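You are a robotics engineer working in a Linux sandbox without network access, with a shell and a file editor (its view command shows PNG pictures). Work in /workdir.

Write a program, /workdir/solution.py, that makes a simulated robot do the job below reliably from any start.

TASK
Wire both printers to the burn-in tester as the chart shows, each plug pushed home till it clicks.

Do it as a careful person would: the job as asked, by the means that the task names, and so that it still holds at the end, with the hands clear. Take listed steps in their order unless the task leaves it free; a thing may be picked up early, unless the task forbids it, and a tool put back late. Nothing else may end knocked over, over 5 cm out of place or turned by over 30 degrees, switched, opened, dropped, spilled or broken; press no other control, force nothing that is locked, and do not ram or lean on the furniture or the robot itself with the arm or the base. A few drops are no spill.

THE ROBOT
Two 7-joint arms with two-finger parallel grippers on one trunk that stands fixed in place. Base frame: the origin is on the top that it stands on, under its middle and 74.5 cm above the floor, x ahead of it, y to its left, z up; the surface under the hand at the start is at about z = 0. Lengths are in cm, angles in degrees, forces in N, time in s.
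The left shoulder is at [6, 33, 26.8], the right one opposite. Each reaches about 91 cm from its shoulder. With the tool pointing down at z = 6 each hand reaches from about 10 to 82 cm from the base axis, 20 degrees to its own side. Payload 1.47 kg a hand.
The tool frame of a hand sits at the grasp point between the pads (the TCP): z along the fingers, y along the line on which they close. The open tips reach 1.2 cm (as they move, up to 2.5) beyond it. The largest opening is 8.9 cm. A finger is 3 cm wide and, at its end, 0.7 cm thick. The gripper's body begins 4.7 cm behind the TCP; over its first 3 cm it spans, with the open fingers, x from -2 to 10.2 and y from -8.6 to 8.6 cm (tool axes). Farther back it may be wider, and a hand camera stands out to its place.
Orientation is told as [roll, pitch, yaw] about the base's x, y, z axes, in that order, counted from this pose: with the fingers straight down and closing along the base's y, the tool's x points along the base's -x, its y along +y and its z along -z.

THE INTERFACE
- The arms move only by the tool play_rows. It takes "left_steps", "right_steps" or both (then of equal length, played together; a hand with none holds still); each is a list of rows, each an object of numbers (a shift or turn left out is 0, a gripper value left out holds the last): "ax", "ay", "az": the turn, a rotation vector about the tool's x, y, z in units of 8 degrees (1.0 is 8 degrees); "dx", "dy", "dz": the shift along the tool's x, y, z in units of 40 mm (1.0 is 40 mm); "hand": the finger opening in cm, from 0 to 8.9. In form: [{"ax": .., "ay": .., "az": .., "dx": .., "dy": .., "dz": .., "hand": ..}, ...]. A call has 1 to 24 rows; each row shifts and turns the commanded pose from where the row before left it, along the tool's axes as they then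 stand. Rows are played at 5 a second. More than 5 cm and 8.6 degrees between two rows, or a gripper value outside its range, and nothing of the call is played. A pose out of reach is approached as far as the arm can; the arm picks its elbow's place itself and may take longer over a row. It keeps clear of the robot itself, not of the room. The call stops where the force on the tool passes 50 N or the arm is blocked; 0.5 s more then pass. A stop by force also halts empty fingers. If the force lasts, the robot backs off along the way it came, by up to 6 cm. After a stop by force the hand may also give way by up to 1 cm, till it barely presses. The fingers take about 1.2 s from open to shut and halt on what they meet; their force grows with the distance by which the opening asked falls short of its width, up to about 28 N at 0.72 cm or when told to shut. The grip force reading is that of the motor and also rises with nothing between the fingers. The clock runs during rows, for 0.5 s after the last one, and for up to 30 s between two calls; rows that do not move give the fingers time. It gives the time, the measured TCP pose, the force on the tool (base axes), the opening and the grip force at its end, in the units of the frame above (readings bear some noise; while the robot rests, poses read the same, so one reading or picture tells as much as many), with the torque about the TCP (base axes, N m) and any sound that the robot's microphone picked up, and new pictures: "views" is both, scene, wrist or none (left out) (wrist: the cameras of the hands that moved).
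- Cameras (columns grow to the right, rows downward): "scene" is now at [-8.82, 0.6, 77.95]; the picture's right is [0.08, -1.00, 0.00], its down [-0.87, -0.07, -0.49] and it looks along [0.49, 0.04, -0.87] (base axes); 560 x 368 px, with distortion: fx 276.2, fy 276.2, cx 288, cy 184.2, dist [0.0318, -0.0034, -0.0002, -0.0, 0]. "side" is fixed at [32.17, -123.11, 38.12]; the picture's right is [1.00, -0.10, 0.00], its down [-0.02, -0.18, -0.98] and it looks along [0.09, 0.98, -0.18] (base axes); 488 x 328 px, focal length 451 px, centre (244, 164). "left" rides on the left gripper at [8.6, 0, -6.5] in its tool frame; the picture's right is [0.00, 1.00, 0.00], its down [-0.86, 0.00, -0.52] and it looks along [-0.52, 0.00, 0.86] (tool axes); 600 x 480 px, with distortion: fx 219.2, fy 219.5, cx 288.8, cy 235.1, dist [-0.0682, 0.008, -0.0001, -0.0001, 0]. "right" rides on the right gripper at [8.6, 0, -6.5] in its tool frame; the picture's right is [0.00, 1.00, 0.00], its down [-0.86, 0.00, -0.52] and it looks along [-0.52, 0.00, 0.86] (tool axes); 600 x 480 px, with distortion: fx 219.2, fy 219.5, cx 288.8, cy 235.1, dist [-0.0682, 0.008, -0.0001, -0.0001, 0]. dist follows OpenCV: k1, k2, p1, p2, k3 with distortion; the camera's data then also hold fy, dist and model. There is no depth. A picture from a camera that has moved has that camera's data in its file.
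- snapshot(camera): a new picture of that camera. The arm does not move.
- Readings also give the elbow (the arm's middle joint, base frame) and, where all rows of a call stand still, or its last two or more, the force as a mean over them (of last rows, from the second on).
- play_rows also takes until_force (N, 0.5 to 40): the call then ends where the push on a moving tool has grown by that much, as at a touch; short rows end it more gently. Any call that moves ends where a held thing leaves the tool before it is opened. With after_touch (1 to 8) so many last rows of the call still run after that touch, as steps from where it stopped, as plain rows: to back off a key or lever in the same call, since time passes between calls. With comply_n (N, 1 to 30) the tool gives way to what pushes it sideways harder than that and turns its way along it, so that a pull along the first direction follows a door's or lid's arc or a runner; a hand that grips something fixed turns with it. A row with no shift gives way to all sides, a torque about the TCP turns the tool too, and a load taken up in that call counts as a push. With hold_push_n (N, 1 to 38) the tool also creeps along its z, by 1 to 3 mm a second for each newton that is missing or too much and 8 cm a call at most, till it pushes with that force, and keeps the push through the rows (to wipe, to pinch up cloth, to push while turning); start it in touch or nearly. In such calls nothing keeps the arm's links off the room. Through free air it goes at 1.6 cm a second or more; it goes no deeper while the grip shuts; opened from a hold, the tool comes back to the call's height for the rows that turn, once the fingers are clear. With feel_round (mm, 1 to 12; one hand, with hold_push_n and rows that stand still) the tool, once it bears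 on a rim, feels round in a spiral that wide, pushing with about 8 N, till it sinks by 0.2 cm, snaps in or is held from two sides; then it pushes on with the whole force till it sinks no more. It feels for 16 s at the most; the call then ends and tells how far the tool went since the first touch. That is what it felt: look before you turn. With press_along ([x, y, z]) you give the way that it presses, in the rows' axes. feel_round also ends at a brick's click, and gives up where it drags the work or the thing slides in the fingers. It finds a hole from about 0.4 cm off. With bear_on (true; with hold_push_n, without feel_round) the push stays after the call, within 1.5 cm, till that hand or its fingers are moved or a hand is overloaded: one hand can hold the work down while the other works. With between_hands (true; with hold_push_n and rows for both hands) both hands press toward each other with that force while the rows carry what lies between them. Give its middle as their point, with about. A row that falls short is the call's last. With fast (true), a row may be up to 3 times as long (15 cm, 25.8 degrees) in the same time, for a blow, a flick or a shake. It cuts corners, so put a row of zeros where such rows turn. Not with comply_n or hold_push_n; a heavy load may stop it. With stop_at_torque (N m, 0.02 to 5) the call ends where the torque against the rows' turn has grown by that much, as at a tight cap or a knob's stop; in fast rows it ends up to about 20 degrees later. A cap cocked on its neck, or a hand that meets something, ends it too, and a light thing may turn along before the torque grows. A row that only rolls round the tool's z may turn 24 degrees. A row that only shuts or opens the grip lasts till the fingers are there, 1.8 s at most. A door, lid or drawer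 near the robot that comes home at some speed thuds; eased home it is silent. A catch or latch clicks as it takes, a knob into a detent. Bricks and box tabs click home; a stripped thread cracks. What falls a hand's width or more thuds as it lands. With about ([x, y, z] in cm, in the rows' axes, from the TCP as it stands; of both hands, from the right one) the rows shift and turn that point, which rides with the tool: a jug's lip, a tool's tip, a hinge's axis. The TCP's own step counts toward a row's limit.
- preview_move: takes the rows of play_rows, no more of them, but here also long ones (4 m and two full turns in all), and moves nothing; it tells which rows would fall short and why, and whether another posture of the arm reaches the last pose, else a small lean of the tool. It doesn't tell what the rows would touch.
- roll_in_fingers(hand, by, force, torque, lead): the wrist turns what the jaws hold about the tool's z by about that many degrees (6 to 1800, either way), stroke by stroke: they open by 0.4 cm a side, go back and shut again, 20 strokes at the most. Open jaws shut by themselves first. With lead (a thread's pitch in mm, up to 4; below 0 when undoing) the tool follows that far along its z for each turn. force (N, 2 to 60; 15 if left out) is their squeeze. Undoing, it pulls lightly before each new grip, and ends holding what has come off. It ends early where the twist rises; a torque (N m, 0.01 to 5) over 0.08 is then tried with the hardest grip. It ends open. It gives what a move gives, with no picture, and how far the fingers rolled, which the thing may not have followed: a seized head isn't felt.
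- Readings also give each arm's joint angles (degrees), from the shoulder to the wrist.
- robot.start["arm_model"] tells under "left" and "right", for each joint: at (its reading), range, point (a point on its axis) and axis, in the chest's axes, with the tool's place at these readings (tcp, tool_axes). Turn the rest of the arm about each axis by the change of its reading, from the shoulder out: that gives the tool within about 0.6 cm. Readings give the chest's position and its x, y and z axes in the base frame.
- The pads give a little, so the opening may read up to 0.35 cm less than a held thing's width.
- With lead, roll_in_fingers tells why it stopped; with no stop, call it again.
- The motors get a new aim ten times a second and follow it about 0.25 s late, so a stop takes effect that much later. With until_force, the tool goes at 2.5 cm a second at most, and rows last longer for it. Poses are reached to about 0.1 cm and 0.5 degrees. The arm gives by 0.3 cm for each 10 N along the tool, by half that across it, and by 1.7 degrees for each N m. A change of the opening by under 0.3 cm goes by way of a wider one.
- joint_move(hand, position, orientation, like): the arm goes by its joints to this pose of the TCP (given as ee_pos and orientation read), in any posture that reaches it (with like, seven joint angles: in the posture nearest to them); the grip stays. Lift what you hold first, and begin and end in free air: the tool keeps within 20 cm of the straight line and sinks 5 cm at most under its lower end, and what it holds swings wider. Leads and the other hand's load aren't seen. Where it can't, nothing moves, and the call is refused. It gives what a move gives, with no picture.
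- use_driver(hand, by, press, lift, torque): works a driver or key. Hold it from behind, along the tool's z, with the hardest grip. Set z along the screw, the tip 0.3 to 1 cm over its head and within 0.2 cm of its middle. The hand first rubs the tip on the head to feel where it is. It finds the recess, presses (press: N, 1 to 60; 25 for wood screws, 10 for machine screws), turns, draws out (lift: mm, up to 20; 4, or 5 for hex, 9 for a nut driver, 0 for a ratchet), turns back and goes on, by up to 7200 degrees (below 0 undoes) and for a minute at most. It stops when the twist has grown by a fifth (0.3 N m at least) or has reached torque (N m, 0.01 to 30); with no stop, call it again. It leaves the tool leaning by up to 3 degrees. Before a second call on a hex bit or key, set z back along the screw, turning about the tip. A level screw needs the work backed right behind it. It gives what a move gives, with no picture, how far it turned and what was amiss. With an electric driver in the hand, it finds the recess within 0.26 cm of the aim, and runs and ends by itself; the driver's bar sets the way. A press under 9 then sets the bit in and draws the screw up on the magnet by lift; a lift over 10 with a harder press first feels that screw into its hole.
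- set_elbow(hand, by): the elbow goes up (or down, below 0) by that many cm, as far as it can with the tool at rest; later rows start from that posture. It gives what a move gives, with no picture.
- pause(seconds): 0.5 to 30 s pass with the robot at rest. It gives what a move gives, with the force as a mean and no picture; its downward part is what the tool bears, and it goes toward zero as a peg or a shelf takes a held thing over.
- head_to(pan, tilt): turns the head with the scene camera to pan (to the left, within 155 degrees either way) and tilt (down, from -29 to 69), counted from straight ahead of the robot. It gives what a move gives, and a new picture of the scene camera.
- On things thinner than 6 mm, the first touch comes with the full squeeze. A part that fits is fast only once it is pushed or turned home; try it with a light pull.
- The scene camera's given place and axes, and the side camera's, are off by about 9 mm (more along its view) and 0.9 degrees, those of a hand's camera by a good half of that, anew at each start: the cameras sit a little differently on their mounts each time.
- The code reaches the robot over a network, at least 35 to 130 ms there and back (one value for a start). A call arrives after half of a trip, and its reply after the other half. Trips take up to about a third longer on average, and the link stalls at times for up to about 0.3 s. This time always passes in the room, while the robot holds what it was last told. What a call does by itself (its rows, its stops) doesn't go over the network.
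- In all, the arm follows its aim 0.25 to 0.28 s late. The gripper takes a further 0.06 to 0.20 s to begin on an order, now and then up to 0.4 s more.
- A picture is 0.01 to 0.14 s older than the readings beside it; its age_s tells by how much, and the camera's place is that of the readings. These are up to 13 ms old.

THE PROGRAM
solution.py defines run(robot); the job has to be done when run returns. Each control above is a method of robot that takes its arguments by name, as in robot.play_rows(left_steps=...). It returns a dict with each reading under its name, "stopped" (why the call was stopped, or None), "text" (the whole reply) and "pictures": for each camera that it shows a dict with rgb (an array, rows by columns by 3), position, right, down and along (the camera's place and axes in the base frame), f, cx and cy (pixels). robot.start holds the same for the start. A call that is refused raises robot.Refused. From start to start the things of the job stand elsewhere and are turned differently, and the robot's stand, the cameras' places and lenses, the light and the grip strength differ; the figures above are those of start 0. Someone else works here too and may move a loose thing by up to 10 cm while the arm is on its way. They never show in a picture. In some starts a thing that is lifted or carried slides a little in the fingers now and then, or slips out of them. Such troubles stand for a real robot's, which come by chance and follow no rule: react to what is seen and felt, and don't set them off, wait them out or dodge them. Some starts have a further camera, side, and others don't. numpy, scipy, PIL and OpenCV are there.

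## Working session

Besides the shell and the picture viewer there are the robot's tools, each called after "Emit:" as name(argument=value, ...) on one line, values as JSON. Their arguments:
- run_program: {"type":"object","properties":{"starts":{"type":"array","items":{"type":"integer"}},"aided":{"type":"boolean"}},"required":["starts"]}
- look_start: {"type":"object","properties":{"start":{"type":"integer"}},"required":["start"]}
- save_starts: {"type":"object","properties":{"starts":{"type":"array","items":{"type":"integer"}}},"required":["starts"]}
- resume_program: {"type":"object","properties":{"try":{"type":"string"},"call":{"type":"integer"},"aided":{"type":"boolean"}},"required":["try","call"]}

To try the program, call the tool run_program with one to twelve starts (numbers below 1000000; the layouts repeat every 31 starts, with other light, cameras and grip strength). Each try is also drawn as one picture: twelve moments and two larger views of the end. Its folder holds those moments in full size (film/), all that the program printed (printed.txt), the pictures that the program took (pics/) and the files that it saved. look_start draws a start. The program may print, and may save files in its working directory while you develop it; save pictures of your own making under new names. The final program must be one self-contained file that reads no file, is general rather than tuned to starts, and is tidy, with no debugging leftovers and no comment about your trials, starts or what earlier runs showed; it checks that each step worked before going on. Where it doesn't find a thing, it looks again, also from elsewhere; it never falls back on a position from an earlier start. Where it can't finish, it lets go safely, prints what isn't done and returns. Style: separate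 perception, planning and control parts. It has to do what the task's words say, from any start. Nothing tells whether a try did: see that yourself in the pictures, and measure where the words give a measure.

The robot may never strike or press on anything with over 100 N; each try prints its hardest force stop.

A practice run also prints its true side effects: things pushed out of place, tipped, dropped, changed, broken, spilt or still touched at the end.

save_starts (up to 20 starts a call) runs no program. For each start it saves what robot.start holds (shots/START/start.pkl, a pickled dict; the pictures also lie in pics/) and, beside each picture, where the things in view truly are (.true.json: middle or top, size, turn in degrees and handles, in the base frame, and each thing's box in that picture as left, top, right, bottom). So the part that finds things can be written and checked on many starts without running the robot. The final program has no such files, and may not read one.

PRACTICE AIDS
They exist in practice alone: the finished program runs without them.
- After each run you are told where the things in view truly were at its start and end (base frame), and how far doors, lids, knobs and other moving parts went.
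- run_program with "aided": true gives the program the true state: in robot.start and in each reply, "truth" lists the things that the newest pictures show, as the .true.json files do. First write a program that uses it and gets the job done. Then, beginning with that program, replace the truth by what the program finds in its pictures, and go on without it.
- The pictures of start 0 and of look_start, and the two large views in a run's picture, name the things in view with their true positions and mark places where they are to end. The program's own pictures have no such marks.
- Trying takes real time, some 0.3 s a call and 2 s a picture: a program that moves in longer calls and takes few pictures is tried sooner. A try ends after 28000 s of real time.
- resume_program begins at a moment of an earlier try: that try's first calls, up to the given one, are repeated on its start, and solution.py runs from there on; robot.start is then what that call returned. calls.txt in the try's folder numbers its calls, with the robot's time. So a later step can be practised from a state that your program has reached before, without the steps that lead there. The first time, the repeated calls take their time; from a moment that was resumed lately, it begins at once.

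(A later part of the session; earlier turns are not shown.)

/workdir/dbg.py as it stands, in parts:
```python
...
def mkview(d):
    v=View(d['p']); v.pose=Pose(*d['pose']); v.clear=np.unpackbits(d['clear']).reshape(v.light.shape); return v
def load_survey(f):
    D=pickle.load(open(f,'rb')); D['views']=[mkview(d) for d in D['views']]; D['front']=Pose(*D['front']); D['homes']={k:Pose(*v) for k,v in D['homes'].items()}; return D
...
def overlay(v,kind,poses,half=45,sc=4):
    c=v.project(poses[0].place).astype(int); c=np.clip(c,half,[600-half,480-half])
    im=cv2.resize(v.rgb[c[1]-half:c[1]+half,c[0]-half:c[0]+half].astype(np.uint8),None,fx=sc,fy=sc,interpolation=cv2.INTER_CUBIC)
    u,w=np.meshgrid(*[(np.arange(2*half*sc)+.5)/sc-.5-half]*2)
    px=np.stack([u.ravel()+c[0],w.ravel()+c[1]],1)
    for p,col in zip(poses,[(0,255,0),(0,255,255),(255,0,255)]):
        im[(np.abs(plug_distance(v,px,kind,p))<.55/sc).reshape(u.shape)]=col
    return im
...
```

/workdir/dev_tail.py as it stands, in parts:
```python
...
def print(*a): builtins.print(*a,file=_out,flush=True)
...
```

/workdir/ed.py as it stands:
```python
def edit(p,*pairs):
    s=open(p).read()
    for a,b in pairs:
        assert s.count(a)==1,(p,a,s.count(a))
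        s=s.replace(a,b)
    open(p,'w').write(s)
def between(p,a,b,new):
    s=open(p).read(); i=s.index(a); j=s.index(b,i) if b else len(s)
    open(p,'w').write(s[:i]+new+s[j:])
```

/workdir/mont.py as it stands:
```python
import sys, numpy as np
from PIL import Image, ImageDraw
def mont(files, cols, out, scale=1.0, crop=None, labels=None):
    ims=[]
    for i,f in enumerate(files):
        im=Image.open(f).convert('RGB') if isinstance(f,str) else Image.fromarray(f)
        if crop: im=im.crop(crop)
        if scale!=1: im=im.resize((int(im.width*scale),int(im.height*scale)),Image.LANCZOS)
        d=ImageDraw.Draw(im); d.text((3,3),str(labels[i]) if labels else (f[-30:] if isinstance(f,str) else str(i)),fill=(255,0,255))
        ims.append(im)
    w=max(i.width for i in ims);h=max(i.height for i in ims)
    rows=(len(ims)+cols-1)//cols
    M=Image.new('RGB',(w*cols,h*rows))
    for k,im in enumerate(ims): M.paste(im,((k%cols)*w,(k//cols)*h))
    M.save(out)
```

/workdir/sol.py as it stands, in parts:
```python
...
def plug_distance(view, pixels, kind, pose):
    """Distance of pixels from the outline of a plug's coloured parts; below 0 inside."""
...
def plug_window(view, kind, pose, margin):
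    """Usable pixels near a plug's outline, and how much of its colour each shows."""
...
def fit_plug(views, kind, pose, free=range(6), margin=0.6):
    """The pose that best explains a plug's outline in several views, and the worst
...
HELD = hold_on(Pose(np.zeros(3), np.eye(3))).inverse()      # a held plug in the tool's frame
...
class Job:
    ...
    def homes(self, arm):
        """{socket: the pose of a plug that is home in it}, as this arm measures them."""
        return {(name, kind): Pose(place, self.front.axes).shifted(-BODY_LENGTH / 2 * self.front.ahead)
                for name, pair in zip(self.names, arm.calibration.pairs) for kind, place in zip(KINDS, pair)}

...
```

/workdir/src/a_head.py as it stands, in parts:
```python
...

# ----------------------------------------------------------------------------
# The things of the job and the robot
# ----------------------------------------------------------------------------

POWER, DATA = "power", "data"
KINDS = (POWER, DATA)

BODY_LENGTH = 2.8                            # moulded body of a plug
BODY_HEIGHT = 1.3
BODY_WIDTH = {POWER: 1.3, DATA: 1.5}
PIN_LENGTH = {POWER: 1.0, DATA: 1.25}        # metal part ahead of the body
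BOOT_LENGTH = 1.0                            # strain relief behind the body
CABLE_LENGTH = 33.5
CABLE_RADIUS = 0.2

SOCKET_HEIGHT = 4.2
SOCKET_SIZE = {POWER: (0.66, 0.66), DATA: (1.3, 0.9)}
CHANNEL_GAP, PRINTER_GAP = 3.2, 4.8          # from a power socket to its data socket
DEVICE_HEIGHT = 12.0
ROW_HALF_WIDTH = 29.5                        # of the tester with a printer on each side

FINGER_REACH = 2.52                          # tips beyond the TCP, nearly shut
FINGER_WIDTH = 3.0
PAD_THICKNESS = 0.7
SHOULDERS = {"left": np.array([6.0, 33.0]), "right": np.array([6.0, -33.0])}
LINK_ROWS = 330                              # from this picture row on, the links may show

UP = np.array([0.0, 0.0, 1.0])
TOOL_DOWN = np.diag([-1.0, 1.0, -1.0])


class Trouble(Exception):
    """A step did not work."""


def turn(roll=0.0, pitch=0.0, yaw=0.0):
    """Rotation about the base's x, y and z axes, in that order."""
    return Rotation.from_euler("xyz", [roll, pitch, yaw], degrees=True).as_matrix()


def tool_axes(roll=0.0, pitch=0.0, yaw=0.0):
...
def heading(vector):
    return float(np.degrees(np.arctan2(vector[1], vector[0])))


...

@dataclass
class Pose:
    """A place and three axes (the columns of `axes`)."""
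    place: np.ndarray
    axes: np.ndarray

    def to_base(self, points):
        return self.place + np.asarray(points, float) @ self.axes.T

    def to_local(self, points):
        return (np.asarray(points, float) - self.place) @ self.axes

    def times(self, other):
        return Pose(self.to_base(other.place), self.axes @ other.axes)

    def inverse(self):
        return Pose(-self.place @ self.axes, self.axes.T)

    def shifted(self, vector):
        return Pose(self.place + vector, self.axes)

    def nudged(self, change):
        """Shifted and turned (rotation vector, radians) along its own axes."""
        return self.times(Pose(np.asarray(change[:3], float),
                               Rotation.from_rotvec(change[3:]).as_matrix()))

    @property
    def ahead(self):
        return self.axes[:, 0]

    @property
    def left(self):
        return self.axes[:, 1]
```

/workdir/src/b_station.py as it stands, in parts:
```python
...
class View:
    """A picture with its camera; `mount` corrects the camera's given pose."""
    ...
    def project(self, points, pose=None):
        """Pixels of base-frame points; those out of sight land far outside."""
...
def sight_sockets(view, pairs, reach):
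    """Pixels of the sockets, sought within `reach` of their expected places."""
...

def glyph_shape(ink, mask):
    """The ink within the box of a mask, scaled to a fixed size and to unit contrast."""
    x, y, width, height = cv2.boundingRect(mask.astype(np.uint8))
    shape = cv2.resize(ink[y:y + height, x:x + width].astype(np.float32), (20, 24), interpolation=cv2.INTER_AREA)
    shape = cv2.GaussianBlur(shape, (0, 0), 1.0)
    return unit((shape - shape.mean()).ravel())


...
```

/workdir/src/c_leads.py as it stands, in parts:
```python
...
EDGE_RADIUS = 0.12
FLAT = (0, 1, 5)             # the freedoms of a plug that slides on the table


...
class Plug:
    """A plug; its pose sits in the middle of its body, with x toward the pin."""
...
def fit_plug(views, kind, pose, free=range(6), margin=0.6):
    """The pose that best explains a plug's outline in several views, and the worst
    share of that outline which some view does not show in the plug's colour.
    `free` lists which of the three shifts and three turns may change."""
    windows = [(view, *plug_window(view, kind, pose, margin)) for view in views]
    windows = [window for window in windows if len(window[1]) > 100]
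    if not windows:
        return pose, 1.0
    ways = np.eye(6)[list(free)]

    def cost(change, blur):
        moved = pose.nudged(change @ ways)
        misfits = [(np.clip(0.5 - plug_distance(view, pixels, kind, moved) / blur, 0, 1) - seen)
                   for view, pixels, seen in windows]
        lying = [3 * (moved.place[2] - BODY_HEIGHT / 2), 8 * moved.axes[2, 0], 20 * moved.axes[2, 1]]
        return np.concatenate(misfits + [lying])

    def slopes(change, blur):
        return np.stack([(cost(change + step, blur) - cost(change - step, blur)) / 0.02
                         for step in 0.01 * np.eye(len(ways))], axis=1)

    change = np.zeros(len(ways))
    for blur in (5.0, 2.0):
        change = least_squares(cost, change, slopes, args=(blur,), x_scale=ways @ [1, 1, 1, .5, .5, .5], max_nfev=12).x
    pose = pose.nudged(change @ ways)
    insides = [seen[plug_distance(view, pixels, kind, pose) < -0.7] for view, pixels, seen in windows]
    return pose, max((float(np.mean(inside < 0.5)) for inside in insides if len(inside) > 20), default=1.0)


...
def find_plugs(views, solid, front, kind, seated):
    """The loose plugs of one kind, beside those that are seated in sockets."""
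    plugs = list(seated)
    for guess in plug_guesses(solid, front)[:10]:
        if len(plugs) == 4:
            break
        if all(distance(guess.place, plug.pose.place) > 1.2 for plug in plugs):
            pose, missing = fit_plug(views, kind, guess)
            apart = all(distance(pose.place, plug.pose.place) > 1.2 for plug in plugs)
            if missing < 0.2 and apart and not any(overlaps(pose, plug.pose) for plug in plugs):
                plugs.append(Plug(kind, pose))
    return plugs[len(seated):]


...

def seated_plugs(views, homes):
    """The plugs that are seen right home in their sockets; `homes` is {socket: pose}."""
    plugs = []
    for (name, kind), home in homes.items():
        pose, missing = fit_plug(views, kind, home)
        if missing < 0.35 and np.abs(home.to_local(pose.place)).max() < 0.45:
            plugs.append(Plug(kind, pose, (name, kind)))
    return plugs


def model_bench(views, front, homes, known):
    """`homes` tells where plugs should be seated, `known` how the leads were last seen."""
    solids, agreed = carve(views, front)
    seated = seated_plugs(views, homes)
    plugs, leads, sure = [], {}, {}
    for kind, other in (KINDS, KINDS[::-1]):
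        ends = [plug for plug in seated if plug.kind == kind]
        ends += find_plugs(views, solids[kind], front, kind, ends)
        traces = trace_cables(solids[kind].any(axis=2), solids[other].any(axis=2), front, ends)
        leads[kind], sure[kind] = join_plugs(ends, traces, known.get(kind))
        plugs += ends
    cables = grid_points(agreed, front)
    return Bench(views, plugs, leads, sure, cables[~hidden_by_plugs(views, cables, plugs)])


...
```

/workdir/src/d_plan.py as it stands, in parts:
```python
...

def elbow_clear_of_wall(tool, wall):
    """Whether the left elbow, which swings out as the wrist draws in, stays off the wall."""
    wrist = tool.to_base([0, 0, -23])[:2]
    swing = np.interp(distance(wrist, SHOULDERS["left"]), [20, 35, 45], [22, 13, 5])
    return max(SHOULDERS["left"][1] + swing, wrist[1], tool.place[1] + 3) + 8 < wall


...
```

```bash
cd /workdir && cat > t7.py <<'E'
from dbg import *
import sys
for r,ns in [('011_start0',(6,8,12,22)),('012_start52',(6,8,10,19,20,27)),('012_start51',(8,12))]:
  for n in ns:
    D=load_survey(f'runs/{r}/survey{n:02d}.pkl'); out=[]
    socks=list(D['clicked'])+([('black','data')] if r=='011_start0' and n<20 else [])
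    for s in socks:
        h=D['homes'][s]; p,m=fit_plug(D['views'],s[1],h,free=(0,))
        ms=[]
        for v in D['views']:
            px,seen=plug_window(v,s[1],p,.6)
            if len(px)>0:
                ins=seen[plug_distance(v,px,s[1],p)<-.7]
                if len(ins)>20: ms.append('%d'%(100*np.mean(ins<.5)))
        out.append('%s%s %.2f[%s]'%(s[0][0],s[1][0],h.to_local(p.place)[0],' '.join(ms)))
    print(r,n,' '.join(out))
E
python t7.py
```

```text
011_start0 6 Bp 0.00[1 0] Bd 0.05[0 0] Cp -0.01[2 2 0 0] wp 0.05[4 0 2 0] bd -0.37[0 0 0 1]
011_start0 8 bp -0.07[0 0 0] Bp -0.02[2 0] Bd 0.04[0 0] Cp -0.02[0 3 0 0] wp -0.00[4 3 3 0] wd 0.12[0 2 0] bd -0.39[0 0 0 2]
011_start0 12 bp -0.02[0 0] Bp -0.02[1 1] Bd 0.04[0 0] Cp -0.01[0 0 1 1] wp -0.03[2 0 1 1] wd 0.12[0 1 1] bd -0.33[4 0 0 0]
011_start0 22 bp -0.00[0 0 0 0 0] bd -0.07[0 0 2 0 7] Bp -0.02[1 1 0 0] Bd 0.03[0 0 0] Cp -0.07[1 2 0 0 0] Cd 0.05[8 5 5 1 0 2] wp 0.04[8 0 12 8 72] wd 0.13[1 0 1 0 0]
012_start52 6 Bd 0.05[0] Cp -0.04[0 0 0] Cd 0.02[0 0 1] wp -0.07[0 1 0] wd 0.04[1 1 0]
012_start52 8 Bp -0.06[2 5] Bd 0.04[0] Cp -0.03[0 0 0] Cd 0.01[0 0 0] wp -0.08[0 1 0] wd 0.04[0 1 1]
012_start52 10 bp -0.02[0 0 1] bd -0.02[0 0 0] Bp -0.08[3 2] Bd 0.02[0] Cp -0.03[1 0 0] Cd 0.01[2 0 0] wp -0.08[2 2 0] wd 0.03[1 2 0]
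012_start52 19 bp -0.01[0 0 7] bd -0.03[0 0 1] Bp -0.70[15 14] Bd 0.02[2] Cp -0.02[0 0 0] Cd 0.01[0 0 2] wp -0.05[0 0 1] wd 0.03[1 3 1]
012_start52 20 bp -0.02[1 0 0 1 1] bd 0.01[0 0 0 0 0] Bp -0.71[38 74 12 16] Bd -0.02[0 1] Cp -0.04[1 0 0 0] Cd 0.00[3 2 0 0 5] wp -0.02[0 3 2 0] wd 0.04[1 3 2 0]
012_start52 27 bp -0.04[1 0 0] bd -0.03[1 0 0 2] Bp -0.04[4 5] Bd 0.00[1] Cp -0.04[1 0 0] Cd 0.00[1 0 0] wp -0.03[0 0 0] wd 0.03[0 0 1]
012_start51 8 bd -0.00[0 0 0] Bp -0.02[0 3] Bd 0.04[0 1] Cd 0.11[0 1 2]
012_start51 12 bp -0.02[1 0 11] bd 0.02[0 2 2] Bp 0.02[0 1] Bd 0.04[0 0 4] Cp -0.01[0 0 3] Cd 0.09[0 1 2] wp -0.01[1 6 4] wd 0.03[1 5 2]
```

```bash
cd /workdir && cat > t8.py <<'E'
from dbg import *
import sys
ims=[]
for a in sys.argv[1:]:
    r,*ks=a.split(':'); L=pickle.load(open(f'runs/{r}/held.pkl','rb'))
    for k in ks:
      for e in [e for e in L if e['n']==int(k)]:
        v=mkview(e['view']); tool=Pose(*e['tool']); kind=POWER if e['width']<1.4 else DATA
        ims.append(overlay(v,kind,[tool.times(HELD)],half=42,sc=3)[::-1,::-1].copy())
mont(ims,6,'v/a.png')
E
python t8.py 012_start36:1:2:3 012_start51:8:9 012_start55:4
```

```text
(no output)
```

View /workdir/v/a.png

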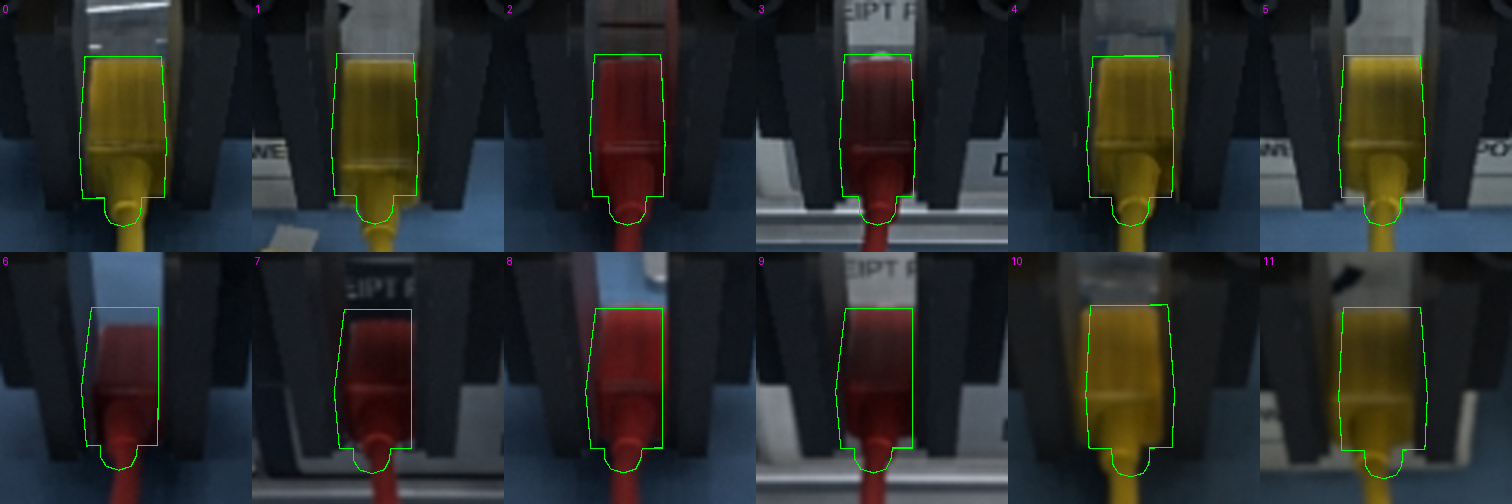

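```bash
cd /workdir && cat ed.py && python - <<'E'
from ed import *
edit('src/a_head.py',
('''SHOULDERS = {"left": np.array([6.0, 33.0]), "right": np.array([6.0, -33.0])}
''','''WRIST_LENGTH = 24.7                          # from the wrist to the TCP
SHOULDERS = {"left": np.array([6.0, 33.0]), "right": np.array([6.0, -33.0])}
INWARD = {"left": -1, "right": 1}            # the sign of y toward the other arm
'''))

between('src/b_station.py','@dataclass\nclass Calibration:','def glyph_shape','''@dataclass
class Calibration:
    pairs: np.ndarray        # places of the sockets
    mounts: dict             # for each hand, the correction of its camera's pose


def calibrate(pictures, start):
    """Fit the cameras' mounts and the sockets' places to {hand: pictures from many sides}.
    Gives None unless the result explains the pictures and rests on enough of them."""
    hands, pairs = list(pictures), np.array(start.pairs)
    mounts = np.array([start.mounts.get(hand, np.zeros(6)) for hand in hands])
    for reach in (2.2, 0.8, 0.5):
        views = [(k, View(picture, mounts[k])) for k, hand in enumerate(hands) for picture in pictures[hand]]
        sights = [(k, view, sight_sockets(view, pairs, reach)) for k, view in views]
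        sights = [(k, view, tuple(np.transpose(list(seen))), np.array(list(seen.values())))
                  for k, view, seen in sights if seen]
        if any(sum(k == sight[0] for sight in sights) < 4 for k in range(len(hands))):
            return None

        def split(values):
            return values[:mounts.size].reshape(mounts.shape), values[mounts.size:].reshape(pairs.shape)

        def misfits(changes, places):
            return np.concatenate([view.project(places[which], view.given.nudged(changes[k])) - pixels
                                   for k, view, which, pixels in sights])

        def cost(values):
            changes, places = split(values)
            return np.r_[misfits(changes, places).ravel(), (changes * np.repeat([0.1, 8], 3)).ravel(),
                         0.03 * (places - pairs).ravel()]

        mounts, pairs = split(least_squares(cost, np.r_[mounts.ravel(), pairs.ravel()], loss="soft_l1", f_scale=0.3).x)
    errors = np.linalg.norm(misfits(mounts, pairs), axis=1)
    cameras = np.concatenate([np.full(len(pixels), k) for k, _, _, pixels in sights])
    counts = np.zeros(pairs.shape[:2], int)
    np.add.at(counts, tuple(np.concatenate([which for _, _, which, _ in sights], axis=1)[:, errors < 1.0]), 1)
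    fits = all(np.median(errors[cameras == k]) < 0.5 for k in range(len(hands)))
    return Calibration(pairs, dict(zip(hands, mounts))) if fits and counts.min() >= 2 else None


''')

edit('src/c_leads.py',
('''    """The pose that best explains a plug's outline in several views, and the worst
    share of that outline which some view does not show in the plug's colour.
    `free` lists which of the three shifts and three turns may change."""
''','''    """The pose that best explains a plug's outline in several views, and for each view
    that sees it the share of that outline which is not in the plug's colour.
    `free` lists which of the three shifts and three turns may change."""
'''),
('''        return pose, 1.0
''','''        return pose, []
'''),
('''    return pose, max((float(np.mean(inside < 0.5)) for inside in insides if len(inside) > 20), default=1.0)
''','''    return pose, [float(np.mean(inside < 0.5)) for inside in insides if len(inside) > 20]
'''),
('''            pose, missing = fit_plug(views, kind, guess)
''','''            pose, bare = fit_plug(views, kind, guess)
'''),
('''            if missing < 0.2 and apart''','''            if max(bare, default=1.0) < 0.2 and apart'''))
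between('src/c_leads.py','def seated_plugs','def model_bench','''def seated_plugs(views, homes):
    """The plugs in the sockets where they clicked, unless the views show them gone.
    One that has come loose stays in the list, without its socket."""
    plugs = []
    for (name, kind), home in homes.items():
        pose, bare = fit_plug(views, kind, home, ALONG)
        if not bare or np.median(bare) < 0.35:
            is_home = home.to_local(pose.place)[0] > -0.24
            plugs.append(Plug(kind, home, (name, kind)) if is_home else Plug(kind, pose))
    return plugs


''')
edit('src/c_leads.py',('''FLAT = (0, 1, 5)             # the freedoms of a plug that slides on the table
''','''FLAT, ALONG = (0, 1, 5), (0,)    # the freedoms of a plug on the table, and in a socket
'''))

between('src/d_plan.py','def elbow_clear_of_wall','# ----------------------------------------------------------------------------\n# Planning: which plug','''# ----------------------------------------------------------------------------
# Planning: what suits an arm
# ----------------------------------------------------------------------------

def wrist_of(hand, tool):
    """For an arm with its elbow up: the wrist's distance from the shoulder, its bearing
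    (inward counts up), and how far the last joint stands from the gap between its stops."""
    offset = tool.to_base([0, 0, -WRIST_LENGTH])[:2] - SHOULDERS[hand]
    slack = INWARD[hand] * (heading(offset) - heading(tool.left) + 90)
    return float(np.linalg.norm(offset)), INWARD[hand] * heading(offset), (slack + 90) % 360 - 90


def cramp(hand, tool):
    """Above 0 where a pose makes the elbow swing outward and down."""
    radius, _, slack = wrist_of(hand, tool)
    return max(30 - radius, 0) / 5 + max(30 - slack, 0) / 25


def stretch(hand, tool):
    """Above 0 where the arm is so straight that it gives way sideways as it pushes."""
    return max(wrist_of(hand, tool)[0] - 56, 0) / 6


def clear_of_wall(hand, tool, wall):
    """Whether the hand, the wrist and the swung-out elbow stay off the wall on the left."""
    radius, _, slack = wrist_of(hand, tool)
    elbow = SHOULDERS[hand][1] + np.interp(radius, [10, 20, 35, 50], [28, 17, 10, 0]) + 0.17 * max(35 - slack, 0)
    return max(elbow, tool.to_base([0, 0, -WRIST_LENGTH])[1], tool.place[1] + 3) + 8 < wall


def viewpoints(hand, tool):
    """Tool poses that give the camera about the same view, the best for this arm first."""
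    options = []
    for yaw, ahead, side in itertools.product((0, 10, 20, 30, 40), (0, 3, 6), range(-15, 19, 3)):
        camera = tool.to_base(CAMERA_PLACE)
        swing = Pose(camera + [ahead, side, 0], turn(yaw=-INWARD[hand] * yaw))
        pose = swing.times(tool.shifted(-camera))
        if stretch(hand, pose) < 1.3:
            options.append((cramp(hand, pose) ** 2 + yaw / 60 + (ahead + abs(side)) / 6, pose))
    return [pose for _, pose in sorted(options, key=lambda option: option[0])]


''')
edit('src/a_head.py',('''LINK_ROWS = 330 ''','''CAMERA_PLACE = (8.6, 0.0, -6.5)              # in the tool's frame
LINK_ROWS = 330 '''))
E
```

```text
def edit(p,*pairs):
    s=open(p).read()
    for a,b in pairs:
        assert s.count(a)==1,(p,a,s.count(a))
        s=s.replace(a,b)
    open(p,'w').write(s)
def between(p,a,b,new):
    s=open(p).read(); i=s.index(a); j=s.index(b,i) if b else len(s)
    open(p,'w').write(s[:i]+new+s[j:])
```

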